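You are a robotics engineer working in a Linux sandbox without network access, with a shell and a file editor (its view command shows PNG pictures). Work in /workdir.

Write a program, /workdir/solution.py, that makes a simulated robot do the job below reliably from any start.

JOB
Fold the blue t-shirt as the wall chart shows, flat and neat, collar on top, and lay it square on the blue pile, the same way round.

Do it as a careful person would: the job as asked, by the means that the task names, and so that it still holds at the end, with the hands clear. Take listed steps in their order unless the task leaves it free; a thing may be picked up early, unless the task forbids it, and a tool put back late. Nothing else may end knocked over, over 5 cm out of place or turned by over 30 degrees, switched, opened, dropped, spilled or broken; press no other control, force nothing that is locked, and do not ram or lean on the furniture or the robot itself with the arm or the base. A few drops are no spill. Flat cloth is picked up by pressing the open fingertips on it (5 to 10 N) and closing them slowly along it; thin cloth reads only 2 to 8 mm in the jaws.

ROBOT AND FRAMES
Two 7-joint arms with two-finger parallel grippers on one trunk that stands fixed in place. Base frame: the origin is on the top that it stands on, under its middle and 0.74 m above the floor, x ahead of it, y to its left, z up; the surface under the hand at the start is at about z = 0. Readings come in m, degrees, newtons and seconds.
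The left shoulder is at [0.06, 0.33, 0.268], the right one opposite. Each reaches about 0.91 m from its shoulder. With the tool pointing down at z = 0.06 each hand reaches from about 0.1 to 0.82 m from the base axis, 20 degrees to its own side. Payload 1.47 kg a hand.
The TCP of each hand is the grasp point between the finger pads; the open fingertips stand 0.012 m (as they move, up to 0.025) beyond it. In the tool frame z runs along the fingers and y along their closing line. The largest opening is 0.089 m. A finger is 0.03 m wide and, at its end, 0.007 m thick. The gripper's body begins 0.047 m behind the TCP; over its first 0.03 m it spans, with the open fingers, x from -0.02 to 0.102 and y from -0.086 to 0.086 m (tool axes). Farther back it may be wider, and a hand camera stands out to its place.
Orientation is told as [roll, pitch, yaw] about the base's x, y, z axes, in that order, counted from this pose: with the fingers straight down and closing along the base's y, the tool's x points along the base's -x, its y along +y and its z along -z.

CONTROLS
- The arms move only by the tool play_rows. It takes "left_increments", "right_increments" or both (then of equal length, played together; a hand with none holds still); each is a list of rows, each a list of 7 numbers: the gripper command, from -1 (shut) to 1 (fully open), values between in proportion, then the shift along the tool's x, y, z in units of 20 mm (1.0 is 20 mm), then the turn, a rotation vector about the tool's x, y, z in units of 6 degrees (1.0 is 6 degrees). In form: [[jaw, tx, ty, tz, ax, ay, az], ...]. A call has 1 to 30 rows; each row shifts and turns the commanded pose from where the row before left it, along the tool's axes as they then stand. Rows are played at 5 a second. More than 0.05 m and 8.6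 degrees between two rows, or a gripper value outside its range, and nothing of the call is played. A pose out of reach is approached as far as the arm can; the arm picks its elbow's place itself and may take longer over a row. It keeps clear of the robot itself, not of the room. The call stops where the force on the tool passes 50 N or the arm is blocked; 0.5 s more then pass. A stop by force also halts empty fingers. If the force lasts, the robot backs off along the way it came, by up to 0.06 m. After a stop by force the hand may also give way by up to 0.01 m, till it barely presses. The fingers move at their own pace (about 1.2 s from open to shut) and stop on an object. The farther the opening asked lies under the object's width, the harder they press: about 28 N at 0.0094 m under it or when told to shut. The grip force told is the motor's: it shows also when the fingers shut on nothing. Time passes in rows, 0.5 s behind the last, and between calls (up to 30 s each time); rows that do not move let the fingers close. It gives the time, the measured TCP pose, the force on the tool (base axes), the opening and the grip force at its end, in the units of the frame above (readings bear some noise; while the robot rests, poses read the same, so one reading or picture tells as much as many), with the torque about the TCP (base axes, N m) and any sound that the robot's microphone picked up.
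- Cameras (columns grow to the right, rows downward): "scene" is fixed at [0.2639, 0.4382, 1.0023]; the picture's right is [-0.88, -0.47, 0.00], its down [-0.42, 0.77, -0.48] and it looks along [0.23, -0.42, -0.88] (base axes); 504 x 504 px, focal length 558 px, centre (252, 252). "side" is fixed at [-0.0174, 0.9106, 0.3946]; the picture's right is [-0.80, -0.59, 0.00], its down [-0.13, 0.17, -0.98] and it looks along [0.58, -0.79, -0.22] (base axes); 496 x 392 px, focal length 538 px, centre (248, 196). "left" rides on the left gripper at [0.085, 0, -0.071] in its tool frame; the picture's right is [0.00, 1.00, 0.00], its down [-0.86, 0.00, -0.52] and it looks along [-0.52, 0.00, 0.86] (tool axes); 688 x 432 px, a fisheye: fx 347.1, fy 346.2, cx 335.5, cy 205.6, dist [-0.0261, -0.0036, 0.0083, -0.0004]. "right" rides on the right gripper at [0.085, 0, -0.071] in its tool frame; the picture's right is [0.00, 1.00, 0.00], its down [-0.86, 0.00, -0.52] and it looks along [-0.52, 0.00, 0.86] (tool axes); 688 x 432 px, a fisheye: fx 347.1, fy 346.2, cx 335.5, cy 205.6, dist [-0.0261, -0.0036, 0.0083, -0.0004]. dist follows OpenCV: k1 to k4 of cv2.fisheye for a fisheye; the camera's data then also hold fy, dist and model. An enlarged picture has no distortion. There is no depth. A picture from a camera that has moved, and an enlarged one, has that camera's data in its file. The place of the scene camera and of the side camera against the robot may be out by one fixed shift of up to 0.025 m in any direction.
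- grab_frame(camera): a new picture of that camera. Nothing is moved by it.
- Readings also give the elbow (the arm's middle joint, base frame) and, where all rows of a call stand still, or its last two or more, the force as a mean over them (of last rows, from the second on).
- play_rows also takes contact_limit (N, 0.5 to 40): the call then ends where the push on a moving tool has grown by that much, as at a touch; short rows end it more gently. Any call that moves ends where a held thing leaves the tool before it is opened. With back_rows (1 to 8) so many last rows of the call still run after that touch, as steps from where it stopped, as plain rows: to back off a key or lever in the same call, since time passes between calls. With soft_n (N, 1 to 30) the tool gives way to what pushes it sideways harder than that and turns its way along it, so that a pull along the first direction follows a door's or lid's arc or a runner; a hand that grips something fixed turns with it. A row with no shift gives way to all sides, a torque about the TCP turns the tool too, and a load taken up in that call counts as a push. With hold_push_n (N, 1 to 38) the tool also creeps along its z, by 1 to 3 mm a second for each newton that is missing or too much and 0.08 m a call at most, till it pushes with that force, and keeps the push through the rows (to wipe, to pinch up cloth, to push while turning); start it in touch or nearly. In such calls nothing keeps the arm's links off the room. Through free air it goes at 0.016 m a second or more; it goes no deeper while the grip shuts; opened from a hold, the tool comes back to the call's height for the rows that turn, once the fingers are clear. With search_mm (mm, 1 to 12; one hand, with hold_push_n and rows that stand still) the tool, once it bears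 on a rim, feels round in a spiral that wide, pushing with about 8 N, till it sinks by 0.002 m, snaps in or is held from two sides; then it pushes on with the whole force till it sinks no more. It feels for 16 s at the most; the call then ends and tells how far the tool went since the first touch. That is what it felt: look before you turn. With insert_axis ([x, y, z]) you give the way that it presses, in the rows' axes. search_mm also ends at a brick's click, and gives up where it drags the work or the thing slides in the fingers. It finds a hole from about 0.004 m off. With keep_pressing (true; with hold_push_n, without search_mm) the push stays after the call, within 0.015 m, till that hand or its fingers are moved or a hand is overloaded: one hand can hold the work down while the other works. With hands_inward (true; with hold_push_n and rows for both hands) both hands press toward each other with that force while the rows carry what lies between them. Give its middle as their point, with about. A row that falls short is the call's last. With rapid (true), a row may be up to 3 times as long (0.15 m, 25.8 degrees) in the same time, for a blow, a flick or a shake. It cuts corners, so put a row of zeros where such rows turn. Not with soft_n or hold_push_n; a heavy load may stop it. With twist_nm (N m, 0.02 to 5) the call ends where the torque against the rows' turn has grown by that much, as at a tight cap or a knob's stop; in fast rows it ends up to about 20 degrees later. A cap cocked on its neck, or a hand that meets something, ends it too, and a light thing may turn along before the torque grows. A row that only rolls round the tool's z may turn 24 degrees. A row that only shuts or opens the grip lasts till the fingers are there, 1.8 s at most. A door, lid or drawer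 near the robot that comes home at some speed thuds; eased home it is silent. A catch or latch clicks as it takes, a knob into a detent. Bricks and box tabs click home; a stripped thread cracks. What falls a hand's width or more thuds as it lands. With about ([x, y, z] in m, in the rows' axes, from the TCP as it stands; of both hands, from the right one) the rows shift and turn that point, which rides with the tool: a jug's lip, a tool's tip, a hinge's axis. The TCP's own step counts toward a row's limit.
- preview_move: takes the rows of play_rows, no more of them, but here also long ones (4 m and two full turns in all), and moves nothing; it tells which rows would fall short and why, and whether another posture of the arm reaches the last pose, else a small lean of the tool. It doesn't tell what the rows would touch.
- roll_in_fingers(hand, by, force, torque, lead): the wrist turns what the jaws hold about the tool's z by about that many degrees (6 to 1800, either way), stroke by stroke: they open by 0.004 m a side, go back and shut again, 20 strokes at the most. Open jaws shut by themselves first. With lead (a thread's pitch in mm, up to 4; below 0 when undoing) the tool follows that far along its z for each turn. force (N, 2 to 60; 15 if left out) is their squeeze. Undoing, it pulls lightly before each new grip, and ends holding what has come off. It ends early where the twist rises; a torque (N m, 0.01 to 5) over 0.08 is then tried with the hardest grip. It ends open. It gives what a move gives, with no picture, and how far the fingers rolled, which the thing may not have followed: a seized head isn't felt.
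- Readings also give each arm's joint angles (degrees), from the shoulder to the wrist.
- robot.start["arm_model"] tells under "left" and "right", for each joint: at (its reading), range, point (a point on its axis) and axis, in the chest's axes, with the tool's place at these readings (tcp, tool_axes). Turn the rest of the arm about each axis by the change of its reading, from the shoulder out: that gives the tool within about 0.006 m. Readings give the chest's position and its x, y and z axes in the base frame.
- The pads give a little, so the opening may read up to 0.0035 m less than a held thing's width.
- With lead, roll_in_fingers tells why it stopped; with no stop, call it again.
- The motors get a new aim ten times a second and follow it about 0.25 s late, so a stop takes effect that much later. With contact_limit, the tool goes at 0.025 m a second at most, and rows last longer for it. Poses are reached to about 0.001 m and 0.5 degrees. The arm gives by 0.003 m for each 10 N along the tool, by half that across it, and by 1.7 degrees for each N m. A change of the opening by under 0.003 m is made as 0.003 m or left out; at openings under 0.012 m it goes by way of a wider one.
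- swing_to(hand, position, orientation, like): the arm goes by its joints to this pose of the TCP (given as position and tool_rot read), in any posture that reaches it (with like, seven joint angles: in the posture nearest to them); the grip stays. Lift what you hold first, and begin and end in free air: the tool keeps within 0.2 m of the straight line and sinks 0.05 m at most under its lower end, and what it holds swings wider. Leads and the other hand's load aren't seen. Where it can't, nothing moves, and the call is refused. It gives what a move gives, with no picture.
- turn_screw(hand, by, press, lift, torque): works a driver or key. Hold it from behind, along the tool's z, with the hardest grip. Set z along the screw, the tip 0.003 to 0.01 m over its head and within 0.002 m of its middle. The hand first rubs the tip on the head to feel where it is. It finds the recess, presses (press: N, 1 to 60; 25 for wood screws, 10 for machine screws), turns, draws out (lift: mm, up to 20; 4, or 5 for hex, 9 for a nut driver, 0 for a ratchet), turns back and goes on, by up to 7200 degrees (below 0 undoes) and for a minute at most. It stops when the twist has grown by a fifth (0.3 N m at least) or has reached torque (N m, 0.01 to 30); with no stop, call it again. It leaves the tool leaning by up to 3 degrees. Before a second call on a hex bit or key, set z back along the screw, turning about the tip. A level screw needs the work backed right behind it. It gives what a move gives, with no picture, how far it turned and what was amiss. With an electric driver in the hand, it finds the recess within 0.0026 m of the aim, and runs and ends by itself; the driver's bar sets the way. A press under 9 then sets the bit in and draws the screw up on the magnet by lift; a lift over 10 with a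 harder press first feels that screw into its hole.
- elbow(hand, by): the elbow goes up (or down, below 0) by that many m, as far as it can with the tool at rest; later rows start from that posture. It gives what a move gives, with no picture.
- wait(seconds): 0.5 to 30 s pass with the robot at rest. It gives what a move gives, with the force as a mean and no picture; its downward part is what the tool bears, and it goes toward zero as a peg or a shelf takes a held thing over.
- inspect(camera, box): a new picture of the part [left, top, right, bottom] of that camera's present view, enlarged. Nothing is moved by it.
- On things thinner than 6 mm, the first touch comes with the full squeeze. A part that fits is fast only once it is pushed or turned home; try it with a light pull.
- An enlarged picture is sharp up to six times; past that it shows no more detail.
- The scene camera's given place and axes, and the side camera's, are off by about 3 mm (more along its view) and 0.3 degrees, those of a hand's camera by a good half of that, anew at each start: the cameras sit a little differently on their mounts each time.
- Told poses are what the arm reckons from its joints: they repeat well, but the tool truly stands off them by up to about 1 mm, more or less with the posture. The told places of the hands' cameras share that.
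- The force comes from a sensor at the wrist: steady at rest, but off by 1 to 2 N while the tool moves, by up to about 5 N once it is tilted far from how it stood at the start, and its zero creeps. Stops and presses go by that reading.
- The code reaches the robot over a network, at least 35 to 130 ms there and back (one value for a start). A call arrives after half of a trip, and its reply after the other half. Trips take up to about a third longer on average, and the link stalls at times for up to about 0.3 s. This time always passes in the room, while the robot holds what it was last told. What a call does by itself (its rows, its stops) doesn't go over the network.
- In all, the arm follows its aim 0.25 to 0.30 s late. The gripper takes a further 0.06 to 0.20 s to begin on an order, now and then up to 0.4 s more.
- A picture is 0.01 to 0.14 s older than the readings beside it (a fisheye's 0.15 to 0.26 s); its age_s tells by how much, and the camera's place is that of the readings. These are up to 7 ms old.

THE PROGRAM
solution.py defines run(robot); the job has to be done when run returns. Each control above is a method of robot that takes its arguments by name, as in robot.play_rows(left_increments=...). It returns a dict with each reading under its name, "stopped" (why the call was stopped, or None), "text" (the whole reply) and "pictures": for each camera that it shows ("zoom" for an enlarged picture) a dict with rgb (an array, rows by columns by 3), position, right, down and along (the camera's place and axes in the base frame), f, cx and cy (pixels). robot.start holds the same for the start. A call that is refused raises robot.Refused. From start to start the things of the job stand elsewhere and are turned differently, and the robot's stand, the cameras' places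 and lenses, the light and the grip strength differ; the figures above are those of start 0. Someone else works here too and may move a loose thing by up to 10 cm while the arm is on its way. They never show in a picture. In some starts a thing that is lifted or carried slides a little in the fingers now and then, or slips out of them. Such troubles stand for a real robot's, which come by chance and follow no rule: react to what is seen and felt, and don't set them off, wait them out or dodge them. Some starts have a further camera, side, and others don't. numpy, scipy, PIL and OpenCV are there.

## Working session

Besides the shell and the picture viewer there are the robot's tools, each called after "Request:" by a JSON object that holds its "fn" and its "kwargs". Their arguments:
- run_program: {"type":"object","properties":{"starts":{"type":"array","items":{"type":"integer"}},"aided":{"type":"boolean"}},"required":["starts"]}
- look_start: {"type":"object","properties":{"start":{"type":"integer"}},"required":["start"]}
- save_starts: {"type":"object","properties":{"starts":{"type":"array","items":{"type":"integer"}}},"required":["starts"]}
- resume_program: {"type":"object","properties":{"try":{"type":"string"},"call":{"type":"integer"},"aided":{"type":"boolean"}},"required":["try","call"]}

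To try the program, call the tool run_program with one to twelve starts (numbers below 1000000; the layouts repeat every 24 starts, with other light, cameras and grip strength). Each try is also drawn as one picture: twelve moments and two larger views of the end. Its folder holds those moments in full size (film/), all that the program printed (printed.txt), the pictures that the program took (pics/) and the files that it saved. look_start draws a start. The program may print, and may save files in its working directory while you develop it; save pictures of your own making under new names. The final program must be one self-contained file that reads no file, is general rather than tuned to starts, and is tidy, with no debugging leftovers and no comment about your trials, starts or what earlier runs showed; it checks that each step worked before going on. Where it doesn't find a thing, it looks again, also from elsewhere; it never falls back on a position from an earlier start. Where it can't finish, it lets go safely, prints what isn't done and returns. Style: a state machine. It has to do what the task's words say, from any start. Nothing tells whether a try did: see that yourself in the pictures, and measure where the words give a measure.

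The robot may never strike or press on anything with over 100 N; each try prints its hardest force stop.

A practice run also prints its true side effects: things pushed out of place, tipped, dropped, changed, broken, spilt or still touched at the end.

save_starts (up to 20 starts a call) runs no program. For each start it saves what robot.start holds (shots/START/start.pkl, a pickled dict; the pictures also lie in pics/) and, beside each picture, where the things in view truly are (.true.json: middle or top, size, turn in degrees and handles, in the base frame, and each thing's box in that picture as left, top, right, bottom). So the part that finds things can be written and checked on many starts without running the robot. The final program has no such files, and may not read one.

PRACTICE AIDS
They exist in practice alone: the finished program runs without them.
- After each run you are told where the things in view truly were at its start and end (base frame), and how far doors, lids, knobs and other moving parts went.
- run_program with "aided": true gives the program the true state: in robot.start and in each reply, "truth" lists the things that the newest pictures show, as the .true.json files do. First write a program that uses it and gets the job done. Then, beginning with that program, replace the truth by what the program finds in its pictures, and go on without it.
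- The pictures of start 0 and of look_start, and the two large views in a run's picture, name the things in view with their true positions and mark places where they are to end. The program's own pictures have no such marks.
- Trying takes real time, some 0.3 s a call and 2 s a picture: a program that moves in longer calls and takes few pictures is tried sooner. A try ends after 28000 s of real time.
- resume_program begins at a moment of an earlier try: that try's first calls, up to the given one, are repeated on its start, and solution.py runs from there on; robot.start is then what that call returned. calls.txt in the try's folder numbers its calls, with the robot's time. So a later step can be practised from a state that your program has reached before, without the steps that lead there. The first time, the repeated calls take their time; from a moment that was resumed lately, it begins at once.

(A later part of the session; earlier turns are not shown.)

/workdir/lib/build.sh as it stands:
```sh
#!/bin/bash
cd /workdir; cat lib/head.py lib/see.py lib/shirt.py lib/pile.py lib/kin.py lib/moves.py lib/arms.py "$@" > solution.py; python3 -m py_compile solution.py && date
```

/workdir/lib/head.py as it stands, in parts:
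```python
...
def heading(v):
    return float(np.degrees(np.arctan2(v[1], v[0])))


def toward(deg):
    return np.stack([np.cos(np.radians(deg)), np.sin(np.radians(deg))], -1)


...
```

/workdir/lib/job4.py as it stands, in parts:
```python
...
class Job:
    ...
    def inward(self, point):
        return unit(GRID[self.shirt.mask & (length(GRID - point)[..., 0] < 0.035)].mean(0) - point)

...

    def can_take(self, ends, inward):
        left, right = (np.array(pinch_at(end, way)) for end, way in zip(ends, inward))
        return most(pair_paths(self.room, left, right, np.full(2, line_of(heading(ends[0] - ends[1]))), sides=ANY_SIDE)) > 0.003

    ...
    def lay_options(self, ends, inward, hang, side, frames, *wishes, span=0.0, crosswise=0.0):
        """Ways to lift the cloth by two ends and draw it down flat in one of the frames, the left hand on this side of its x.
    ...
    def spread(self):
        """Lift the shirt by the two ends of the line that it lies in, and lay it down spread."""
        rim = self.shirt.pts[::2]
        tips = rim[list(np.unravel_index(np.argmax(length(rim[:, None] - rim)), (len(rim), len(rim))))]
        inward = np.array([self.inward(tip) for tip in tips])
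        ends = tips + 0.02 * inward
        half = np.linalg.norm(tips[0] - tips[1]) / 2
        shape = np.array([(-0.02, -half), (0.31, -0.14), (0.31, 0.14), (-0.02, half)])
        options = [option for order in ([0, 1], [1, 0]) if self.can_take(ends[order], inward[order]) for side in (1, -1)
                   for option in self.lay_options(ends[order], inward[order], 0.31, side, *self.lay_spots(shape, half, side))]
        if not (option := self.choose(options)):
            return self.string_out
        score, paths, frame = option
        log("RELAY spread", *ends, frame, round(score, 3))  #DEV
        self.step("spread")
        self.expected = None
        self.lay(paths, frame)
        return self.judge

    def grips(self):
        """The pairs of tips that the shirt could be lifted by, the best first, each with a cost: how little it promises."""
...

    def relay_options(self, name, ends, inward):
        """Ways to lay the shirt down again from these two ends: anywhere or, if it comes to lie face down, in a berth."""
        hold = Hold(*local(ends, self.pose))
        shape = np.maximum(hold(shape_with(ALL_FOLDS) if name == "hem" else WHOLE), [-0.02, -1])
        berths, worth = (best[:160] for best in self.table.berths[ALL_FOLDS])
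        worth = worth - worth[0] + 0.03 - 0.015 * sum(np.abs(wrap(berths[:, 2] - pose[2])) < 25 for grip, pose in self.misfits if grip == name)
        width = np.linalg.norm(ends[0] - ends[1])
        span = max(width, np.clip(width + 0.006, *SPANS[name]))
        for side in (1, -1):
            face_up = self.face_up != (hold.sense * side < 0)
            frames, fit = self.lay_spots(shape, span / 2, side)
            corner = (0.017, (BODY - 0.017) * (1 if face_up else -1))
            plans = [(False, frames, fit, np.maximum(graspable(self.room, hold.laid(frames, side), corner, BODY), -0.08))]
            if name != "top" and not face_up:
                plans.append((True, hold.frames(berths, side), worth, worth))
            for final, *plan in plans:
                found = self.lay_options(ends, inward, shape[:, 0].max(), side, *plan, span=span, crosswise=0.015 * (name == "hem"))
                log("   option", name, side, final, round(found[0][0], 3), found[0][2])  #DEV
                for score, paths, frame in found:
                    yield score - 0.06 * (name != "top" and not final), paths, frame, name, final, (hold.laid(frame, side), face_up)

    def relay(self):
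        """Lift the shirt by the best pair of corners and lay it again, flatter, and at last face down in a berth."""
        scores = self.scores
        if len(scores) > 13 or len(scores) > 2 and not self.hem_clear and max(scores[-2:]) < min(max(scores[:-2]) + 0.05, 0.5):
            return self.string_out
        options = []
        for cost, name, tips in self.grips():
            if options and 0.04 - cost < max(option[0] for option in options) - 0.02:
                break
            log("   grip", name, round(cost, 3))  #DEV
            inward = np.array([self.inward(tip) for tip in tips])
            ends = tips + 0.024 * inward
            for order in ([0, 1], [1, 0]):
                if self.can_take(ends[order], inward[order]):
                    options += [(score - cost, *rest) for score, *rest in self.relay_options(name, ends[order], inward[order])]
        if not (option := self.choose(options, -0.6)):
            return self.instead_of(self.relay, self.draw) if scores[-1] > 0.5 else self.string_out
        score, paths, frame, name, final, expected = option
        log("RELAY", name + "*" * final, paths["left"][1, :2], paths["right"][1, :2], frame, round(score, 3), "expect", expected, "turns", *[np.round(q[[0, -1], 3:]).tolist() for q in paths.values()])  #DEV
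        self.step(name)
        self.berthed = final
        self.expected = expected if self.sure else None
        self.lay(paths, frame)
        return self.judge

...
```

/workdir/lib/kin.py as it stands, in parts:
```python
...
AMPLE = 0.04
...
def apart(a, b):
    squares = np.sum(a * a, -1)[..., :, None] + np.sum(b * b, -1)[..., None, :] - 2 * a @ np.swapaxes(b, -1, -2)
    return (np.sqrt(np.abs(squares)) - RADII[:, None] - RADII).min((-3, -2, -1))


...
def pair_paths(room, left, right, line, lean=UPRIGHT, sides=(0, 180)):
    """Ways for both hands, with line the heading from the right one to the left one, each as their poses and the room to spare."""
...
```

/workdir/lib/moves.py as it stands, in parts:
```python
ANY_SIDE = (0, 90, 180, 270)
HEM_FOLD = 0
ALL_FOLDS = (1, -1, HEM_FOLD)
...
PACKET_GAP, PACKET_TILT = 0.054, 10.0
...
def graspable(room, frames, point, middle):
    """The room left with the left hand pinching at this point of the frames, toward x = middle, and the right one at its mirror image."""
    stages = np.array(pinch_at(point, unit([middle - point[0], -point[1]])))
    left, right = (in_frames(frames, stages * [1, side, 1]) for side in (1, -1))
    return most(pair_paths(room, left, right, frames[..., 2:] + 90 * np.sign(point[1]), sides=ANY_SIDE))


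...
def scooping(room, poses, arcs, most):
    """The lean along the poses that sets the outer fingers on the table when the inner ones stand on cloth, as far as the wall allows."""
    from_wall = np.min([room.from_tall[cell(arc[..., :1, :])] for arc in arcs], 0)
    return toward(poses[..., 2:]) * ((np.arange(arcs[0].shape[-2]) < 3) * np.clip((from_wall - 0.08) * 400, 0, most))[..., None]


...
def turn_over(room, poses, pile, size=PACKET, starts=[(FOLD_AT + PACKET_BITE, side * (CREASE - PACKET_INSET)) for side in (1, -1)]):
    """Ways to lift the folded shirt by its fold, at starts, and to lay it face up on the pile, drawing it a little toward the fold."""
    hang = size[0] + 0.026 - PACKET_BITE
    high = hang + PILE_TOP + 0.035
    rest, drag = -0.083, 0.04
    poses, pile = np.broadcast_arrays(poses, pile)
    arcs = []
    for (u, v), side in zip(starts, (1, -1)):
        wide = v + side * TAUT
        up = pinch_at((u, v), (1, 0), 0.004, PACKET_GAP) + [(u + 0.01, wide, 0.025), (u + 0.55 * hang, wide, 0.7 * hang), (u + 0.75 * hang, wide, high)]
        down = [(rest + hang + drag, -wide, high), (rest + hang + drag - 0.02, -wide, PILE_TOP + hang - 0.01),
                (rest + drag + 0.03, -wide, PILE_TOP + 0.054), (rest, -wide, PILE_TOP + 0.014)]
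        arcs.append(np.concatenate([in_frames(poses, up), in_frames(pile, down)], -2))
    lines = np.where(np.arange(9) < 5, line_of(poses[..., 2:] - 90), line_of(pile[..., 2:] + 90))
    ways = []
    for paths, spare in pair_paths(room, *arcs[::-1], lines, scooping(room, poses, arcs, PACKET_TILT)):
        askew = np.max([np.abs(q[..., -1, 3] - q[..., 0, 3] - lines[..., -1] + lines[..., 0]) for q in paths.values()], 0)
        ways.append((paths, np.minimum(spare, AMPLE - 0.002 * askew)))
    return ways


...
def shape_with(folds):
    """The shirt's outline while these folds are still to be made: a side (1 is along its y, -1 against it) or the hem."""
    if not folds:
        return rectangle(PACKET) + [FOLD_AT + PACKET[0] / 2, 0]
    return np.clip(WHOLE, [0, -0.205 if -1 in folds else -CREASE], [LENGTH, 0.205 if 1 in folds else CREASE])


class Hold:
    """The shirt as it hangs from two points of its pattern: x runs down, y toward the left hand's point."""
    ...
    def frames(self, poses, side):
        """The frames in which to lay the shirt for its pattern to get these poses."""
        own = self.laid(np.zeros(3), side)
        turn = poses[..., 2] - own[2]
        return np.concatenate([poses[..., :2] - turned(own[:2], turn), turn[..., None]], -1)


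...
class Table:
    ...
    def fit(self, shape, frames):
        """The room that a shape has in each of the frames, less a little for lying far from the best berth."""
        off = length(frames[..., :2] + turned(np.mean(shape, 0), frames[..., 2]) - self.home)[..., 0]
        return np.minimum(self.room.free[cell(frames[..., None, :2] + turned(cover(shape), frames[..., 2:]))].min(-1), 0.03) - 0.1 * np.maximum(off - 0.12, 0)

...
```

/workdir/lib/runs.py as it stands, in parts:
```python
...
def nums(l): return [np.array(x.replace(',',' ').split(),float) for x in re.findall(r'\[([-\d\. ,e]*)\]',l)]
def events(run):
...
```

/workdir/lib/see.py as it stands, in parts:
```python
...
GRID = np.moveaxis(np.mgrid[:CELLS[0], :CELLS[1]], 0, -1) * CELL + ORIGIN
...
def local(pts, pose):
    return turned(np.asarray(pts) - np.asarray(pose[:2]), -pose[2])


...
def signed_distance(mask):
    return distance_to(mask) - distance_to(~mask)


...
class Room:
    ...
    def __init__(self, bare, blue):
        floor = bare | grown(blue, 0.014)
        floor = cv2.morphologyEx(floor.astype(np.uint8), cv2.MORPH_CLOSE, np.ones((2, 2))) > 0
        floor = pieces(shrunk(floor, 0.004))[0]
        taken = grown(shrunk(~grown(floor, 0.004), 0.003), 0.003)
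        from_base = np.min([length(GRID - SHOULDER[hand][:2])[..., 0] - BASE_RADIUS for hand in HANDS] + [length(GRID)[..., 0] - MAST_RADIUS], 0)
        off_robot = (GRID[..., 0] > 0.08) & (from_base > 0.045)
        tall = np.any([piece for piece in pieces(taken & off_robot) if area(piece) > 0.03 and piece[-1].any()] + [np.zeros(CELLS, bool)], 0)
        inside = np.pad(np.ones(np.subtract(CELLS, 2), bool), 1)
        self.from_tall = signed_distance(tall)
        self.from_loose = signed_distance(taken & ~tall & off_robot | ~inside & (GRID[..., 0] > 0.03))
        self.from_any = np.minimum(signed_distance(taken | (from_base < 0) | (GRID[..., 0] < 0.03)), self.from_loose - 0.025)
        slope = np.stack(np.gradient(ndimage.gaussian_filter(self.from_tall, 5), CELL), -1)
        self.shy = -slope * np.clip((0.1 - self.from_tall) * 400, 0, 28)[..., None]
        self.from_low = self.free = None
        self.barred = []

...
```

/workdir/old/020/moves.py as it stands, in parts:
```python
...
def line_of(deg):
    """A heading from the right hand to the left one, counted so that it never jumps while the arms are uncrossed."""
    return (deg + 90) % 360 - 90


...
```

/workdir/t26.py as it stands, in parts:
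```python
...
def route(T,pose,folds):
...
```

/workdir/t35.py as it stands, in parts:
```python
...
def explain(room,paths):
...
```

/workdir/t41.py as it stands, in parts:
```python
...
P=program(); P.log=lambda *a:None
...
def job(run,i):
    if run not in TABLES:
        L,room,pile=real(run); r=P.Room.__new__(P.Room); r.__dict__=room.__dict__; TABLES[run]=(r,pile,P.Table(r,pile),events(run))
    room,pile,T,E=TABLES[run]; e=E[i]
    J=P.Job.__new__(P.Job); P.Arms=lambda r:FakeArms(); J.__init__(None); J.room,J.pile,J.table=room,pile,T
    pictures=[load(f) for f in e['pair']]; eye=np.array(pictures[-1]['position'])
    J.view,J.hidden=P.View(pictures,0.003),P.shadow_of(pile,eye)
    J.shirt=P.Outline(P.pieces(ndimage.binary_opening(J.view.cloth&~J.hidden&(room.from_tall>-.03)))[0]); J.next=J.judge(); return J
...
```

```bash
cd /workdir && export OMP_NUM_THREADS=1; cat > t42.py <<'E'
from lib.runs import *
def hands(l):
    return [(np.array(m[1].split(),float),np.array(m[2].split(),float),np.array(m[3].split(','),float),float(m[4])) for m in re.finditer(r'\| [lr] \[([^\]]*)\] \[([^\]]*)\] F\[([^\]]*)\] w([\d\.]+)',l)]
rows=[]
for d in sorted(glob.glob('runs/02[012]_start*')):
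    E=events(d[5:])
    for i,e in enumerate(E[:-1]):
        R=[l for l in e['lines'] if l.startswith('RELAY '+sys.argv[1])]
        if not R or e['T'] is None or E[i+1]['T'] is None: continue
        if any(l.startswith(('MISHAP','LOST')) for l in e['lines']): continue
        tk=[l for l in e['calls'] if l.split()[3].endswith('/take')]
        H=hands(tk[-1]); C=e['T'][0][:,:2]; line=heading(H[0][0]-H[1][0])
        D=[np.linalg.norm(C-h[0][:2],axis=1) for h in H]; k=[int(x.argmin()) for x in D]
        if max(x.min() for x in D)>.045: continue
        cw=[round(abs(np.sin(np.radians(h[1][0]-line)))) for h in H]
        if k[0]>k[1]: cw=cw[::-1]; k=k[::-1]
        J=[l for l in E[i+1]['lines'] if l.startswith('JUDGE')]; J0=[l for l in e['lines'] if l.startswith('JUDGE')][0]
        sc,p=(0,0) if not J or 'unknown' in J[0] else (float(J[0].split()[1]),nums(J[0])[1])
        nxt=[l.split()[0]+l.split()[1] for l in E[i+1]['lines'] if l.startswith(('RELAY','FOLD','STRING','DRAW'))][:1]
        rows.append(f"cw {cw} {k} {d[5:8]}:{d[14:]}:{i} {R[0].split()[1]} {J0.split()[1]} -> {sc} {p} {nxt}")
print(*sorted(rows),sep='\n')
E
python3 t42.py side; python3 t42.py top | cut -c1-100
```

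```text
cw [0, 0] [0, 3] 020:72:6 side* 0.64 -> 0.66 [0.03 0.57 0.69 0.95] ['RELAYtop']
cw [0, 0] [0, 3] 020:75:5 side* 0.67 -> 0.79 [0.77 0.7  0.96 0.89] ['FOLDside']
cw [0, 0] [0, 3] 020:80:3 side 0.25 -> 0.62 [0.98 0.99 0.66 0.45] ['RELAYhem*']
cw [0, 0] [0, 3] 020:81:6 side* 0.67 -> 0.81 [0.55 0.7  0.98 0.99] ['RELAYside*']
cw [0, 0] [0, 3] 020:91:7 side* 0.62 -> 0.74 [0.54 0.61 0.99 0.72] ['RELAYtop']
cw [0, 0] [0, 3] 021:100:4 side 0.32 -> 0.79 [0.92 0.9  0.9  0.95] ['RELAYhem*']
cw [0, 0] [0, 3] 021:121:34 side* 0.4 -> 0.59 [0.04 0.48 0.85 0.94] []
cw [0, 0] [0, 3] 021:136:3 side* 0.52 -> 0.75 [0.92 0.87 1.   0.91] ['FOLDside']
cw [0, 0] [1, 2] 020:78:9 side 0.61 -> 0.82 [0.9  0.96 1.   0.9 ] ['RELAYside*']
cw [0, 0] [1, 2] 020:80:5 side 0.52 -> 0.56 [0.01 0.51 0.74 0.96] ['RELAYside*']
cw [0, 0] [1, 2] 020:88:9 side* 0.47 -> 0.62 [0.95 0.93 0.78 0.35] ['RELAYside*']
cw [0, 0] [1, 2] 021:121:18 side* 0.3 -> 0.77 [0.93 0.93 0.98 0.81] ['RELAYhem']
cw [0, 1] [0, 1] 020:91:4 side* 0.35 -> 0.52 [0.99 1.   0.75 0.15] ['RELAYtop']
cw [0, 1] [0, 3] 020:78:10 side* 0.82 -> 0.79 [0.91 0.99 0.94 0.85] ['FOLDside']
cw [0, 1] [1, 2] 020:73:5 side 0.41 -> 0.52 [0.19 0.54 0.91 0.7 ] ['RELAYtop']
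cw [0, 1] [1, 2] 020:75:4 side* 0.58 -> 0.67 [1.   1.   1.   0.02] ['RELAYside*']
cw [0, 1] [1, 2] 021:121:10 side 0.52 -> 0.53 [0.67 0.31 0.97 0.48] ['RELAYtop']
cw [0, 1] [1, 2] 021:97:21 side* 0.52 -> 0.54 [0.59 0.98 0.04 0.91] ['STRINGleft']
cw [1, 0] [0, 3] 020:73:7 side 0.59 -> 0.43 [0.14 0.67 0.16 0.89] ['RELAYhem*']
cw [1, 0] [0, 3] 020:81:7 side* 0.81 -> 0.75 [0.52 0.61 0.99 0.96] ['RELAYtop']
cw [1, 0] [0, 3] 020:83:8 side* 0.4 -> 0.45 [0.53 0.85 0.18 0.32] ['STRINGleft']
cw [1, 0] [0, 3] 020:88:10 side* 0.62 -> 0.48 [0.23 0.61 0.7  0.8 ] ['RELAYhem*']
cw [1, 0] [0, 3] 020:94:10 side* 0.63 -> 0.75 [0.74 0.68 1.   0.73] ['RELAYhem*']
cw [1, 0] [0, 3] 021:104:10 side* 0.49 -> 0.8 [0.89 0.95 0.95 0.91] ['FOLDside']
cw [1, 0] [0, 3] 021:106:13 side* 0.44 -> 0.57 [0.12 0.06 0.79 0.88] ['RELAYtop']
cw [1, 0] [0, 3] 021:112:5 side* 0.34 -> 0.51 [0.82 0.89 0.7  0.43] ['RELAYhem*']
cw [1, 0] [0, 3] 021:97:29 side 0.33 -> 0.69 [0.63 0.68 0.96 0.81] ['RELAYtop']
cw [1, 0] [1, 2] 020:81:5 side* 0.59 -> 0.67 [0.95 0.96 1.   0.32] ['RELAYside*']
cw [1, 0] [1, 2] 020:83:13 side* 0.63 -> 0.78 [0.96 0.97 0.95 0.96] ['FOLDside']
cw [1, 0] [1, 2] 021:106:28 side* 0.64 -> 0.72 [0.61 0.9  0.55 0.95] ['RELAYhem*']
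cw [1, 1] [0, 3] 020:73:4 side 0.5 -> 0.41 [0.73 0.1  0.89 0.01] ['RELAYside']
cw [1, 1] [0, 3] 020:74:7 side* 0.62 -> 0.62 [0.94 0.96 0.97 0.  ] ['RELAYtop']
cw [1, 1] [0, 3] 020:85:4 side* 0.5 -> 0.53 [0.24 0.08 0.83 0.99] ['RELAYtop']
cw [1, 1] [0, 3] 020:94:7 side* 0.51 -> 0.58 [0.32 0.65 0.99 0.79] ['RELAYhem*']
cw [1, 1] [0, 3] 021:106:27 side* 0.85 -> 0.64 [0.59 0.78 0.65 0.98] ['RELAYside*']
cw [1, 1] [0, 3] 021:97:33 side* 0.55 -> 0.54 [0.32 0.66 0.76 0.84] ['RELAYhem*']
cw [1, 1] [1, 2] 020:72:5 side* 0.6 -> 0.64 [0.41 0.58 0.96 0.86] ['RELAYside*']
cw [1, 1] [1, 2] 020:91:6 side* 0.52 -> 0.62 [0.95 0.99 0.96 0.  ] ['RELAYside*']
cw [1, 1] [1, 2] 020:94:5 side* 0.41 -> 0.51 [0.73 0.74 0.99 0.  ] ['RELAYtop']
cw [0, 0] [1, 2] 021:106:12 top 0.28 -> 0.44 [0.23 0.   0.69 0.93] ['RELAYside*']
cw [0, 0] [2, 3] 020:72:4 top 0.37 -> 0.6 [0.94 0.99 0.95 0.  ] ['RELAYside*']
cw [0, 0] [2, 3] 020:72:7 top 0.66 -> 0.62 [0.98 0.98 0.94 0.  ] ['RELAYhem*']
cw [0, 0] [2, 3] 020:73:15 top 0.36 -> 0.58 [0.99 0.99 0.99 0.  ] ['RELAYside*']
cw [0, 0] [2, 3] 020:73:17 top 0.59 -> 0.57 [0.99 0.97 0.99 0.  ] ['RELAYhem*']
cw [0, 0] [2, 3] 020:73:3 top 0.45 -> 0.5 [0.99 0.99 0.76 0.  ] ['RELAYside']
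cw [0, 0] [2, 3] 020:73:6 top 0.52 -> 0.59 [0.96 0.96 0.99 0.07] ['RELAYside']
cw [0, 0] [2, 3] 020:74:2 top 0.41 -> 0.59 [0.95 0.95 0.98 0.  ] ['RELAYhem*']
cw [0, 0] [2, 3] 020:74:6 top 0.54 -> 0.62 [0.99 1.   1.   0.  ] ['RELAYside*']
cw [0, 0] [2, 3] 020:74:8 top 0.62 -> 0.58 [1.   0.99 0.88 0.  ] ['RELAYhem*']
cw [0, 0] [2, 3] 020:78:8 top 0.56 -> 0.61 [0.97 0.99 1.   0.  ] ['RELAYside']
cw [0, 0] [2, 3] 020:81:10 top 0.56 -> 0.55 [0.99 0.98 1.   0.  ] ['RELAYhem*']
cw [0, 0] [2, 3] 020:81:4 top 0.54 -> 0.59 [0.97 0.99 0.98 0.  ] ['RELAYside*']
cw [0, 0] [2, 3] 020:81:8 top 0.75 -> 0.6 [0.94 0.99 0.92 0.  ] ['RELAYhem*']
cw [0, 0] [2, 3] 020:83:11 top 0.48 -> 0.58 [0.99 1.   1.   0.  ] ['RELAYhem*']
cw [0, 0] [2, 3] 020:83:6 top 0.54 -> 0.61 [0.98 0.97 0.97 0.  ] ['RELAYhem*']
cw [0, 0] [2, 3] 020:85:5 top 0.53 -> 0.61 [0.99 0.99 1.   0.  ] ['RELAYhem*']
cw [0, 0] [2, 3] 020:91:8 top 0.74 -> 0.64 [1.   1.   0.99 0.  ] ['RELAYhem*']
cw [0, 0] [2, 3] 020:94:4 top 0.48 -> 0.41 [0.81 0.89 0.76 0.  ] ['RELAYside*']
cw [0, 0] [2, 3] 021:106:25 top 0.57 -> 0.6 [0.96 0.99 0.94 0.  ] ['RELAYhem*']
cw [0, 0] [2, 3] 021:106:30 top 0.49 -> 0.64 [1.   0.98 0.99 0.  ] ['RELAYhem*']
cw [0, 0] [2, 3] 021:106:35 top 0.51 -> 0.56 [1.   0.97 0.99 0.  ] ['RELAYhem*']
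cw [0, 0] [2, 3] 021:111:5 top 0.37 -> 0.61 [1.   0.98 0.98 0.  ] ['RELAYhem*']
cw [0, 0] [2, 3] 021:113:3 top 0.54 -> 0.62 [0.99 0.98 0.99 0.  ] ['RELAYhem*']
cw [0, 0] [2, 3] 021:121:11 top 0.53 -> 0.54 [0.93 0.93 0.97 0.  ] ['RELAYside*']
cw [0, 0] [2, 3] 021:121:15 top 0.25 -> 0 0 ['STRINGleft']
cw [0, 0] [2, 3] 021:97:14 top 0.52 -> 0.54 [0.98 0.95 0.98 0.  ] ['STRINGleft']
cw [0, 1] [2, 3] 020:88:8 top 0.33 -> 0.47 [0.9  0.97 0.92 0.  ] ['RELAYside*']
cw [0, 1] [2, 3] 021:104:6 top 0.53 -> 0.57 [0.97 0.98 0.98 0.  ] ['RELAYhem*']
cw [0, 1] [2, 3] 021:106:14 top 0.57 -> 0.53 [0.84 0.97 0.83 0.  ] ['RELAYhem*']
cw [0, 1] [2, 3] 021:116:3 top 0.33 -> 0.55 [1.   0.97 0.99 0.  ] ['RELAYhem*']
cw [0, 1] [2, 3] 021:121:9 top 0.42 -> 0.52 [0.73 0.97 0.83 0.  ] ['RELAYside']
cw [1, 0] [2, 3] 020:94:6 top 0.51 -> 0.51 [0.85 0.85 0.98 0.  ] ['RELAYside*']
cw [1, 0] [2, 3] 021:106:20 top 0.52 -> 0.6 [0.97 0.99 0.99 0.  ] ['RELAYhem*']
cw [1, 0] [2, 3] 021:107:7 top 0.5 -> 0.57 [0.99 0.96 0.97 0.03] ['RELAYhem*']
cw [1, 0] [2, 3] 021:97:30 top 0.69 -> 0.58 [0.91 0.98 0.93 0.  ] ['RELAYhem']
```

```bash
cd /workdir && export OMP_NUM_THREADS=1; cat > t43.py <<'E'
from t41 import *
r,s,i=sys.argv[1].split(':'); J=job(f'{r}_start{s}',int(i)); B,W=J.table.berths[ALL_FOLDS]
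import t26
print(*[f"{B[k].round(2)} {W[k]:.3f} fit {J.table.fit(shape_with(ALL_FOLDS),B[k]):.3f} |" for k in range(0,24)])
tips=[t for c,n,t in J.grips() if n=='hem'][0]; inward=np.array([J.inward(t) for t in tips]); ends=tips+.024*inward
a=int(sys.argv[2]); P.ANY_SIDE=(0,a,-a,180,180+a,180-a)
for order in ([0,1],[1,0]):
    if not J.can_take(ends[order],inward[order]): continue
    hold=P.Hold(*local(ends[order],J.pose)); side=[s for s in (1,-1) if not (J.face_up != (hold.sense*s<0))][0]
    for k in range(0,int(sys.argv[3])):
        o=J.lay_options(ends[order],inward[order],.42,side,hold.frames(B[k:k+1],side),span=.275)[0]
        print(B[k],round(o[0],3)); t35.explain(J.room,o[1])
print(t26.route(J.table,B[0],ALL_FOLDS))
E
python3 t43.py 021:97:13 30 4 2>&1 | sed 's/np.int64//g; s/  */ /g' | cut -c1-1300; sed -n '/def lay_options/,/def spread/p' lib/job4.py
```

```text
[ 0.44 0.27 220. ] -0.147 fit 0.002 | [ 0.36 0.25 230. ] -0.157 fit -0.036 | [ 0.42 0.25 220. ] -0.166 fit -0.012 | [ 0.36 0.27 220. ] -0.167 fit -0.037 | [ 0.36 0.23 230. ] -0.168 fit -0.048 | [ 0.34 0.29 220. ] -0.169 fit -0.036 | [ 0.38 0.25 220. ] -0.169 fit -0.040 | [ 0.34 0.27 230. ] -0.172 fit -0.043 | [ 0.16 0.29 270. ] -0.175 fit -0.049 | [ 0.4 0.23 220. ] -0.176 fit -0.033 | [ 0.42 0.23 220. ] -0.177 fit -0.015 | [ 0.44 0.25 220. ] -0.177 fit -0.007 | [ 0.14 0.29 270. ] -0.179 fit -0.050 | [ 0.44 0.31 220. ] -0.182 fit -0.006 | [ 0.42 0.31 220. ] -0.182 fit -0.018 | [ 0.38 0.27 220. ] -0.182 fit -0.033 | [ 0.36 0.29 220. ] -0.183 fit -0.034 | [ 0.34 0.31 220. ] -0.185 fit -0.040 | [ 0.38 0.37 230. ] -0.185 fit -0.042 | [ 0.44 0.29 210. ] -0.187 fit -0.044 | [ 0.38 0.25 210. ] -0.187 fit -0.037 | [ 0.38 0.23 220. ] -0.188 fit -0.043 | [ 0.4 0.25 210. ] -0.188 fit -0.033 | [ 0.46 0.29 220. ]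 -0.190 fit 0.004 |
[ 0.44 0.27 220. ] -1.013
 left wall (-0.01, 'leg', 5, 'ball', 2) robot (0.033, 'leg', -1, 'ball', 0) back (0.121, 'leg', 3, 'ball', 23) d 0.184 0.439 tw -22.0 63.0 elb 0.069 tilt 35.0 end [ 0.34 0.37 0.01 -21.49 4.29 15.62]
 right wall (0.015, 'leg', 5, 'ball', 2) robot (0.11, 'leg', 0, 'ball', 7) back (0.141, 'leg', 3, 'ball', 5) d 0.239 0.552 tw -134.0 -105.0 elb 0.215 tilt 14.0 end [ 0.51 0.15 0.01 -81.49 5. 4.63]
 apart 0.101 leg -1 balls ((3), (4))
[ 0.36 0.25 230. ] -1.01
 left wall (0.032, 'leg', 6, 'ball', 6) robot (-0.007, 'leg', 3, 'ball', 0) back (0.138, 'leg', -2, 'ball', 0) d 0.183 0.485 tw -41.0 45.0 elb 0.059 tilt 35.0 end [ 0.24 0.33 0.01 -41.49 -14.91 0.11]
 right wall (0.051, 'leg', 5, 'ball', 2) robot (0.112, 'leg', 0, 'ball', 7) back (0.143, 'leg', 3, 'ball', 5) d 0.241 0.539 tw -62.0 -43.0 elb 0.154 tilt 24.0 end [ 0.45 0.15 0.01 -11.49 0. 0. ]
 apart 0.079 leg 4 balls ((3), (2))
[ 0.42 0.25 220. ] 0.001
 left wall (0.004, 'leg', 5, 'ball', 2) robot (0.018, 'leg', 3, 'ball', 0) back (0.124, 'leg', 3, 'ball', 23) d 0.182 0.445 tw -18.0 63.0 elb 0.08 tilt 35.0 end [ 0.32 0.35 0.01 -21.49 0.38 6.73]
 right wall (0.033, 'leg', 5, 'ball', 2) robot (0.11, 'leg', 0, 'ball', 7) back (0.125, 'leg', 3, 'ball', 5) d 0.239 0.556 tw -131.0 -105.0 elb 0.215 tilt 18.0 end [ 0.49 0.13 0.01 -81.49 0. 0. ]
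 apart 0.101 leg -1 balls ((3), (4))
[ 0.36 0.27 220. ] -1.011
 left wall (-0.0, 'leg', 6, 'ball', 6) robot (-0.006, 'leg', 3, 'ball', 1) back (0.092, 'leg', 3, 'ball', 23) d 0.184 0.426 tw -62.0 43.0 elb 0.038 tilt 35.0 end [ 0.26 0.37 0.01 -51.49 -11.11 -2.12]
 right wall (0.056, 'leg', 5, 'ball', 2) robot (0.112, 'leg', 0, 'ball', 7) back (0.138, 'leg', 3, 'ball', 5) d 0.241 0.532 tw -75.0 -43.0 elb 0.154 tilt 31.0 end [ 0.43 0.15 0.01 -21.49 0. 0. ]
 apart 0.08 leg 1 balls ((3), (2))
fold1 0.003 | draw(0, 1)->[0.48, 0.25, 230.0] fit 0.004 | draw(1, 0)->[0.42, 0.23, 240.0] fit 0.008 | fold-1 0.006 | draw(1, 0)->[0.36, 0.19, 250.0] fit 0.012 | fold0 0.016 | turn 0.008
    def lay_options(self, ends, inward, hang, side, frames, *wishes, span=0.0, crosswise=0.0):
        """Ways to lift the cloth by two ends and draw it down flat in one of the frames, the left hand on this side of its x.

        The hands move at least span apart. crosswise is the toll for each hand that shuts along the line between the hands.
        """
        width, middle, line = np.linalg.norm(ends[0] - ends[1]), ends.mean(0), line_of(heading(ends[0] - ends[1]))
        shares = np.array([0, 0, 0.3, 1, 1, 1])
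        first = [[*middle, 0.003], [*middle, 0.003], [*(middle + 0.7 * (self.shirt.middle - middle)), 0.6 * hang]]
        middles = np.concatenate([np.broadcast_to(first, (len(frames), 3, 3)), in_frames(frames, lay_stages(hang))], 1)
        lines = line + (line_of(frames[:, 2:] + 90 * side) - line) * shares
        out = np.dstack([toward(lines) * (width + max(span - width, 0) * shares[:, None]) / 2, 0 * lines])
        left, right = middles + out, middles - out
        for p, way in zip((left, right), inward):
            p[:, 0, :2] -= way * GAP / 2
        tail = cell(in_frames(frames, [(hang + 0.05, y, 0) for y in np.linspace(-0.15, 0.15, 5)]))
        tolls = 3e-5 * np.abs(lines[:, -1] - 90) - 0.3 * np.minimum(self.room.free[tail], 0).mean(-1)
        options = []
        for paths, spare in pair_paths(self.room, left, right, lines, sides=ANY_SIDE):
            score = overall(spare, self.room.from_loose[tail].min(-1) + 0.01, *wishes) - tolls
            score -= crosswise * sum(np.abs(np.sin(np.radians(q[:, 1, 3] - line))) for q in paths.values())
            options += [(score[k], {hand: q[k] for hand, q in paths.items()}, frames[k]) for k in np.argsort(-score)[[0, len(score) // 16]]]
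        return sorted(options, key=lambda option: -option[0])[:5]

    def spread(self):
```

```bash
cd /workdir && export OMP_NUM_THREADS=1; (python3 t26.py 1 2 8 11 16 > /tmp/b1.txt &  python3 t26.py 0 4 6 19 20 21 > /tmp/b2.txt; wait); python3 - <<'E'
import re
def sub(f,a,b):
    s=open(f).read(); assert s.count(a)==1,(f,a,s.count(a)); open(f,'w').write(s.replace(a,b))
sub('lib/see.py',"self.from_any = np.minimum(signed_distance(taken | (from_base < 0) | (GRID[..., 0] < 0.03)), self.from_loose - 0.025)",
 "self.from_any = np.min([signed_distance(taken | (GRID[..., 0] < 0.03)), from_base, 5 * from_base, self.from_loose - 0.025], 0)")
sub('lib/moves.py',"""    for paths, spare in pair_paths(room, *arcs[::-1], lines, scooping(room, poses, arcs, PACKET_TILT)):
        askew = np.max([np.abs(q[..., -1, 3] - q[..., 0, 3] - lines[..., -1] + lines[..., 0]) for q in paths.values()], 0)
        ways.append((paths, np.minimum(spare, AMPLE - 0.002 * askew)))
""","""    for aside, cap in ((0, AMPLE), (12, 0.012)):
        lean = scooping(room, poses, arcs, PACKET_TILT) + aside * toward(pile[..., 2:] - 90) * (np.arange(9) > 4)[:, None]
        for paths, spare in pair_paths(room, *arcs[::-1], lines, lean):
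            askew = np.max([np.abs(q[..., -1, 3] - q[..., 0, 3] - lines[..., -1] + lines[..., 0]) for q in paths.values()], 0)
            ways.append((paths, np.minimum(np.minimum(spare, cap + 0.01 * spare), AMPLE - 0.002 * askew)))
""")
sub('lib/moves.py',"ANY_SIDE = (0, 90, 180, 270)\n","ANY_SIDE, HEM_SIDES = (0, 90, 180, 270), (0, 180, -30, 30, 150, 210)\n")
sub('lib/moves.py',"frames[..., 2:] + 90 * np.sign(point[1]), sides=ANY_SIDE))","frames[..., 2:] + 90 * np.sign(point[1]), sides=HEM_SIDES))")
J='lib/job4.py'
sub(J,"def can_take(self, ends, inward):","def can_take(self, ends, inward, sides):")
sub(J,"line_of(heading(ends[0] - ends[1]))), sides=ANY_SIDE)) > 0.003","line_of(heading(ends[0] - ends[1]))), sides=sides)) > 0.003")
sub(J,"*wishes, span=0.0, crosswise=0.0):","*wishes, span=0.0, sides=ANY_SIDE):")
sub(J,"The hands move at least span apart. crosswise is the toll for each hand that shuts along the line between the hands.","The hands move at least span apart. They may be turned by any of the sides, but best shut across the line between them.")
sub(J,"pair_paths(self.room, left, right, lines, sides=ANY_SIDE):","pair_paths(self.room, left, right, lines, sides=sides):")
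sub(J,"score -= crosswise * sum(np.abs(np.sin(np.radians(q[:, 1, 3] - line))) for q in paths.values())","score -= (0.02 if sides == HEM_SIDES else 0.003) * sum(np.abs(np.sin(np.radians(q[:, 1, 3] - line))) for q in paths.values())")
sub(J,"if self.can_take(ends[order], inward[order]) for side in (1, -1)","if self.can_take(ends[order], inward[order], ANY_SIDE) for side in (1, -1)")
sub(J,"def relay_options(self, name, ends, inward):","def relay_options(self, name, ends, inward, sides):")
sub(J,"span=span, crosswise=0.015 * (name == \"hem\"))","span=span, sides=sides)")
sub(J,"""            ends = tips + 0.024 * inward
            for order in ([0, 1], [1, 0]):
                if self.can_take(ends[order], inward[order]):
                    options += [(score - cost, *rest) for score, *rest in self.relay_options(name, ends[order], inward[order])]""",
"""            ends, sides = tips + 0.024 * inward, HEM_SIDES if name == "hem" else ANY_SIDE
            for order in ([0, 1], [1, 0]):
                if self.can_take(ends[order], inward[order], sides):
                    options += [(score - cost, *rest) for score, *rest in self.relay_options(name, ends[order], inward[order], sides)]""")
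E
bash lib/build.sh lib/job4.py; (python3 t26.py 1 2 8 11 16 10 > /tmp/a1.txt &  python3 t26.py 0 4 6 19 20 21 18 23 > /tmp/a2.txt; wait); cat /tmp/b1.txt /tmp/b2.txt | sed 's/  */ /g' | grep -v '^==' | cut -c1-120; echo; cat /tmp/a1.txt /tmp/a2.txt | sed 's/  */ /g' | paste - - | cut -c1-330
```

```text
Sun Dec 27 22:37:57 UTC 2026
[ 0.44 0.27 220. ] [-0.147 -0.177 -0.225] fit 0.002 fold1 0.003 | draw(0, 1)->[0.48, 0.25, 230.0] fit 0.004 | draw(1, 0)
[ 0.46 0.27 220. ] [-0.067 -0.087 -0.112] fit 0.018 fold1 0.009 | draw(0, 1)->[0.48, 0.11, 220.0] fit 0.008 | fold-1 0.0
[ 0.58 0.09 120. ] [-0.118 -0.141 -0.145] fit 0.028 fold1 0.028 | draw(0, 1)->[0.5, 0.01, 110.0] fit 0.030 | fold-1 0.00
[ 0.32 -0.11 90. ] [-0.094 -0.1 -0.109] fit 0.028 fold1 0.018 | draw(0, 1)->[0.24, -0.11, 90.0] fit 0.030 | fold-1 0.027
[ 0.44 0.21 210. ] [-0.173 -0.211 -0.226] fit -0.002 fold1 0.006 | draw(0, 1)->[0.44, 0.17, 220.0] fit 0.003 | fold-1 0.
[ 0.58 0.25 180. ] [-0.031 -0.047 -0.054] fit 0.02 fold1 0.039 | draw(0, 1)->[0.56, 0.21, 190.0] fit 0.024 | fold-1 0.00
[ 0.6 0.25 180. ] [-0.024 -0.029 -0.043] fit 0.03 fold1 0.028 | draw(0, 1)->[0.52, 0.13, 180.0] fit 0.015 | fold-1 0.023
[ 0.62 0.23 170. ] [-0.078 -0.098 -0.103] fit 0.019 fold1 0.036 | draw(0, 1)->[0.54, 0.19, 180.0] fit 0.009 | draw(-1, 0
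[ 0.64 0.15 160. ] [-0.027 -0.041 -0.051] fit 0.03 fold1 0.040 | draw(0, 1)->[0.62, 0.13, 180.0] fit 0.020 | fold-1 0.02
[ 0.56 0.23 190. ] [-0.028 -0.032 -0.043] fit 0.02 fold1 0.036 | draw(0, 1)->[0.56, 0.17, 200.0] fit 0.012 | fold-1 0.03
[ 0.62 0.25 180. ] [-0.028 -0.04 -0.051] fit 0.023 fold1 0.035 | draw(0, 1)->[0.58, 0.15, 180.0] fit 0.024 | fold-1 0.00

== 1 22 s pile [ 0.488 -0.091 69.09 ]	[ 0.44 0.27 220. ] [-0.135 -0.214 -0.266] fit 0.002 fold1 0.003 | draw(0, 1)->[0.46, 0.27, 230.0] fit 0.027 | draw(1, 0)->[0.42, 0.23, 240.0] fit 0.008 | fold-1 0.006 | draw(1, 0)->[0.36, 0.19, 250.0] fit 0.012 | fold0 0.016 | turn 0.008
== 2 32 s pile [ 0.54 -0.127 33.252]	[ 0.46 0.27 220. ] [-0.043 -0.062 -0.096] fit 0.018 fold1 0.009 | draw(0, 1)->[0.48, 0.11, 220.0] fit 0.008 | fold-1 0.025 | fold0 0.026 | turn 0.004
== 8 27 s pile [ 0.232 0.019 24.042]	[ 0.58 0.09 120. ] [-0.118 -0.141 -0.145] fit 0.028 fold1 0.028 | draw(0, 1)->[0.5, 0.01, 110.0] fit 0.030 | fold-1 0.009 | fold0 0.023 | draw(-1, 0)->[0.7, 0.07, 150.0] fit 0.029 | draw(-1, 0)->[0.74, 0.11, 160.0] fit 0.010 | turn 0.016
== 11 32 s pile [ 0.287 -0.261 -8.771]	[ 0.32 -0.11 90. ] [-0.066 -0.072 -0.081] fit 0.028 fold1 0.018 | draw(0, 1)->[0.24, -0.11, 90.0] fit 0.030 | fold-1 0.027 | fold0 0.010 | draw(-1, 0)->[0.46, -0.17, 120.0] fit 0.030 | turn 0.006
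== 16 24 s pile [ 0.485 -0.084 18.145]	[ 0.44 0.21 210. ] [-0.173 -0.226 -0.247] fit -0.002 fold1 0.006 | draw(0, 1)->[0.44, 0.17, 220.0] fit 0.003 | fold-1 0.011 | fold0 0.004 | turn 0.008
== 10 35 s pile [ 0.28 -0.124 -29.463]	[ 0.32 0.03 70. ] [-0.02 -0.024 -0.026] fit 0.03 fold1 0.022 | fold-1 0.040 | fold0 0.010 | turn 0.012
== 0 34 s pile [ 0.415 -0.089 -31.454]	[ 0.58 0.25 180. ] [-0.031 -0.047 -0.056] fit 0.02 fold1 0.039 | draw(0, 1)->[0.56, 0.21, 190.0] fit 0.024 | fold-1 0.008 | fold0 0.022 | turn 0.024
== 4 28 s pile [ 0.267 -0.102 4.071]	[ 0.6 0.25 180. ] [-0.025 -0.029 -0.044] fit 0.03 fold1 0.028 | draw(0, 1)->[0.52, 0.13, 180.0] fit 0.015 | fold-1 0.023 | fold0 0.017 | turn 0.023
== 6 31 s pile [ 0.247 -0.056 -4.446]	[ 0.58 0.05 120. ] [-0.039 -0.058 -0.062] fit 0.029 fold1 0.034 | draw(0, 1)->[0.5, 0.01, 110.0] fit 0.024 | fold-1 0.013 | fold0 0.023 | turn 0.012
== 19 31 s pile [ 0.253 -0.095 6.269]	[ 0.64 0.15 160. ] [-0.027 -0.041 -0.051] fit 0.03 fold1 0.040 | draw(0, 1)->[0.62, 0.13, 180.0] fit 0.020 | fold-1 0.028 | fold0 0.027 | turn 0.017
== 20 40 s pile [ 0.393 -0.126 32.059]	[ 0.58 0.31 200. ] [-0.027 -0.031 -0.04 ] fit 0.027 fold1 0.021 | draw(0, 1)->[0.56, 0.17, 200.0] fit 0.006 | fold-1 0.031 | fold0 0.026 | turn 0.016
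== 21 29 s pile [ 0.287 -0.093 -14.184]	[ 0.62 0.25 180. ] [-0.028 -0.036 -0.047] fit 0.023 fold1 0.035 | draw(0, 1)->[0.58, 0.15, 180.0] fit 0.024 | fold-1 0.007 | fold0 0.024 | turn 0.024
== 18 65 s pile [ 0.27 -0.265 6.432]	[ 0.58 0.03 170. ] [-0. -0.004 -0.011] fit 0.03 fold1 0.040 | fold-1 0.022 | fold0 0.025 | turn 0.022
== 23 49 s pile [ 0.311 -0.233 -23.018]	[ 0.52 0.13 180. ] [-0.013 -0.019 -0.022] fit 0.023 fold1 0.013 | fold-1 0.023 | fold0 0.017 | turn 0.023
```

```bash
cd /workdir; export OMP_NUM_THREADS=1; (timeout 570 python3 t6.py 1 10 6 > /tmp/m1.txt 2>&1 &  timeout 570 python3 t6.py 11 16 2 8 > /tmp/m2.txt 2>&1; wait); cat /tmp/m1.txt /tmp/m2.txt | cut -c1-800
```

```text
===== 1 73 s 931 sim
str | spread | top | hem*[ .168 .253 299.27 ] | side | top | hem*[ .17 .253 299.799] | top | hem | side | top | hem | side | top | str | spread | top | side*[ .417 .237 225.842] | side | top | hem*[ .405 .238 220.152] | side 1 -.114
===== 10 43 s 320 sim
str | spread | top | hem*[ .563 .1 150.095] | side 1 -.009 | DRAW (0, 1) [ .584 .085 151.514] [ .54 -.01 150. ] -.018 | side -1 .007 | hem | TURN | ONPILE
Not done: the shirt does not lie neatly folded on the pile after many attempts
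===== 6 74 s 1108 sim
str | spread | top | side*[ .652 .301 194.171] | side 1 -.051 | DRAW (0, 1) [ .584 .065 121.685] [ .54 -.05 120. ] -.067 | DRAW (1, 0) [ .538 -.05 119.901] [ .56 -.01 120. ] -.084 | DRAW (0, 1) [ .558 -.01 119.901] [ .54 -.05 120. ] -.064 | DRAW (1, 0) [ .538 -.05 119.901] [ .56 -.01 120. ] -.084 | DRAW (0, 1) [ .558 -.01 119.901] [ .54 -.05 120. ] -.064 | str | spread | top | side*[ .652 .301 194.171] | side 1 -.051 | DRAW (0, 1) [ .584 .065 121.685] [ .54 -.05 120. ] -.067 | DRAW (1, 0) [ .538 -.05 119.901] [ .56 -.01 120. ] -.084 | DRAW (0, 1) [ .558 -.01 119.901] [ .54 -.05 120. ] -.064 | DRAW (1, 0) [ .538 -.05 119.901] [ .56 -.01 120. ] -.084 | DRAW (0, 1) [ .558 -.01 119.901] [ .54 -.05 120. ] -.064 | str | spread
Not done: the shirt does not lie neatly folded on the pile after many attempts
===== 11 81 s 1287 sim
str | spread | top | hem*[ .284 -.031 80.119] | side 1 -.073 | DRAW (0, 1) [ .283 -.054 81.674] [ .24 -.11 90. ] -.067 | side -1 -.036 | hem | DRAW (-1, 0) [ .239 -.106 90. ] [ .48 -.15 130. ] -.037 | TURN | ONPILE | str | spread | top | hem*[ .284 -.031 80.119] | side 1 -.073 | DRAW (0, 1) [ .283 -.054 81.674] [ .24 -.11 90. ] -.067 | side -1 -.036 | hem | DRAW (-1, 0) [ .239 -.106 90. ] [ .48 -.15 130. ] -.037 | TURN | ONPILE
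===== 16 37 s 325 sim
str | spread | top | hem*[ .425 .217 220.2 ] | side 1 -.148 | DRAW (0, 1) [ .446 .225 -138.29 ] [ .44 .17 220. ] -.148 | side -1 -.048 | hem | TURN | ONPILE
===== 2 44 s 389 sim
str | spread | top | hem*[ .187 -.152 69.948] | side -1 -.085 | DRAW (0, -1) [ .188 -.175 71.513] [ .24 -.17 70. ] -.095 | side 1 -.07 | hem | DRAW (-1, 0) [ .243 -.167 69.874] [ .4 -.25 110. ] -.074 | DRAW (-1, 0) [ .398 -.248 109.777] [ .54 -.25 150. ] -.046 | TURN | ONPILE
===== 8 37 s 458 sim
str | spread | top | hem*[ .566 .182 139.428] | side 1 -.161 | DRAW (0, 1) [ .584 .165 141.47 ] [ .52 .05 130. ] -.17 | DRAW (-1, 0) [ .517 .049 129.856] [ .48 -.15 100. ] -.188 | side -1 -.083 | hem | DRAW (0, -1) [ .479 -.146 100.098] [ .52 -.17 90. ] -.168 | DRAW (0, 1) [ .519 -.168 90. ] [ .6 .01 130. ] -.141 | DRAW (-1, 0) [ .598 .01 129.839] [ .74 .09 160. ] -.1 | TURN | ONPILE
```

```bash
cd /workdir; export OMP_NUM_THREADS=1; timeout 400 python3 t6.py 6 2>&1 | cut -c1-220 | sed -n '1,8p;16,50p'
```

```text
Not done: the shirt does not lie neatly folded on the pile after many attempts
===== 6 77 s 1108 sim
BERTHS () 463 [ 0.7 0.17 180. ] -0.000 | [ 0.74 0.25 190. ] -0.000 | [ 0.12 0.51 300. ] -0.501 |
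BERTHS (0,) 436 [ 0.62 0.19 180. ] -0.001 | [ 0.56 0.09 160. ] -0.008 | [ 0.42 0.33 210. ] -0.596 |
BERTHS (1, 0) 433 [ 0.6 0.23 170. ] -0.010 | [ 0.56 0.17 160. ] -0.022 | [ 0.46 0.37 220. ] -0.610 |
BERTHS (-1, 0) 388 [ 0.5 0.01 110. ] -0.025 | [ 0.56 0.25 190. ] -0.048 | [ 0.54 0.27 270. ] -0.588 |
BERTHS (1, -1, 0) 427 [ 0.58 0.05 120. ] -0.049 | [ 0.56 -0.01 120. ] -0.070 | [ 0.68 0.17 190. ] -0.620 |
JUDGE unknown [] 0.236
RELAY top [0.301 0.358] [0.572 0.02 ] [ 0.56 0.23 170. ] 0.066 expect (array([ 0.245, 0.288, -10.657]), np.True_) turns [[129.0, -5.0, 6.0], [80.0, 0.0, 0.0]] [[129.0, 0.0, 0.0], [80.0, 0.0, 0.0]]
JUDGE 0.67 [ 0.251 0.283 -9.088] up True 1201 parts [1. 1. 1. 0.] hems [0.003 0.154] [ 0.003 -0.155] sleeves [0.316 0.242] [ 0.317 -0.241]
 grip hem -0.004
 option hem 1 False 0.028 [0.18 0.29 0. ]
 option hem -1 False 0.025 [ 0.6 0.19 160. ]
 option hem -1 True 0.008 [ 0.547 0.125 130.095]
 grip side 0.006
 option side 1 False -0.035 [0.14 0.27 0. ]
 option side -1 False -0.023 [ 0.58 0.29 240. ]
 option side -1 True -1.161 [ 0.336 -0.06 25.777]
 grip side 0.007
 option side 1 False 0.013 [0.2 0.27 0. ]
 option side -1 False 0.022 [ 0.64 0.31 180. ]
 option side -1 True 0.024 [ 0.652 0.301 194.171]
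RELAY side* [0.59 0.451] [0.292 0.416] [ 0.652 0.301 194.171] 0.017 expect (array([ 0.58, 0.07, 120. ]), np.False_) turns [[7.0, 0.0, 0.0], [104.0, 0.0, 0.0]] [[97.0, -2.0, 20.0], [194.0, 25.0, 7.0]]
JUDGE 0.99 [ 0.585 0.066 121.503] down True 0 parts [0.99 1. 0.99 1. ] hems [0.003 0.155] [ 0.005 -0.154] sleeves [0.322 0.242] [ 0.32 -0.243]
 shortfall 0.015
 side 1 [0.02 0.137] [0.32 0.221] 0.221 [0.089 0.087] [ 0.028 -0.064]
 side -1 [0.022 0.136] [0.318 0.221] 0.171 [0.089 0.087] [-0.289 -0.023]
FOLD side 1 -0.051 [[-58.0, -8.0, 12.0], [-58.0, 0.0, 0.0]] [[122.0, 0.0, 0.0], [122.0, 0.0, 0.0]]
CHECK (-1, 0) [ 0.584 0.065 121.685] moved [-0. 0.001] [0.428 0.245] 0.97 [86 86 86 86 86 86 85 85 85 85]
 side -1 [0.023 0.139] [0.321 0.182] 0.172 [0.091 0.086] [-0.294 -0.023]
DRAW (0, 1) [ 0.584 0.065 121.685] [ 0.54 -0.05 120. ] -0.067
CHECK (-1, 0) [ 0.538 -0.05 119.901] moved [0.001 0.002] [0.429 0.245] 0.96 [85 85 86 85 86 85 85 85 85 86]
 side -1 [0.023 0.138] [0.319 0.183] 0.173 [0.091 0.086] [-0.076 -0.014]
DRAW (1, 0) [ 0.538 -0.05 119.901] [ 0.56 -0.01 120. ] -0.084
CHECK (-1, 0) [ 0.558 -0.01 119.901] moved [0.001 0.002] [0.429 0.245] 0.96 [85 85 86 85 86 85 85 85 85 86]
 side -1 [0.023 0.138] [0.319 0.183] 0.173 [0.091 0.086] [-0.131 -0.024]
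DRAW (0, 1) [ 0.558 -0.01 119.901] [ 0.54 -0.05 120. ] -0.064
CHECK (-1, 0) [ 0.538 -0.05 119.901] moved [0.001 0.002] [0.429 0.245] 0.96 [85 85 86 85 86 85 85 85 85 86]
 side -1 [0.023 0.138] [0.319 0.183] 0.173 [0.091 0.086] [-0.076 -0.014]
DRAW (1, 0) [ 0.538 -0.05 119.901] [ 0.56 -0.01 120. ] -0.084
CHECK (-1, 0) [ 0.558 -0.01 119.901] moved [0.001 0.002] [0.429 0.245] 0.96 [85 85 86 85 86 85 85 85 85 86]
 side -1 [0.023 0.138] [0.319 0.183] 0.173 [0.091 0.086] [-0.131 -0.024]
DRAW (0, 1) [ 0.558 -0.01 119.901] [ 0.54 -0.05 120. ] -0.064
```

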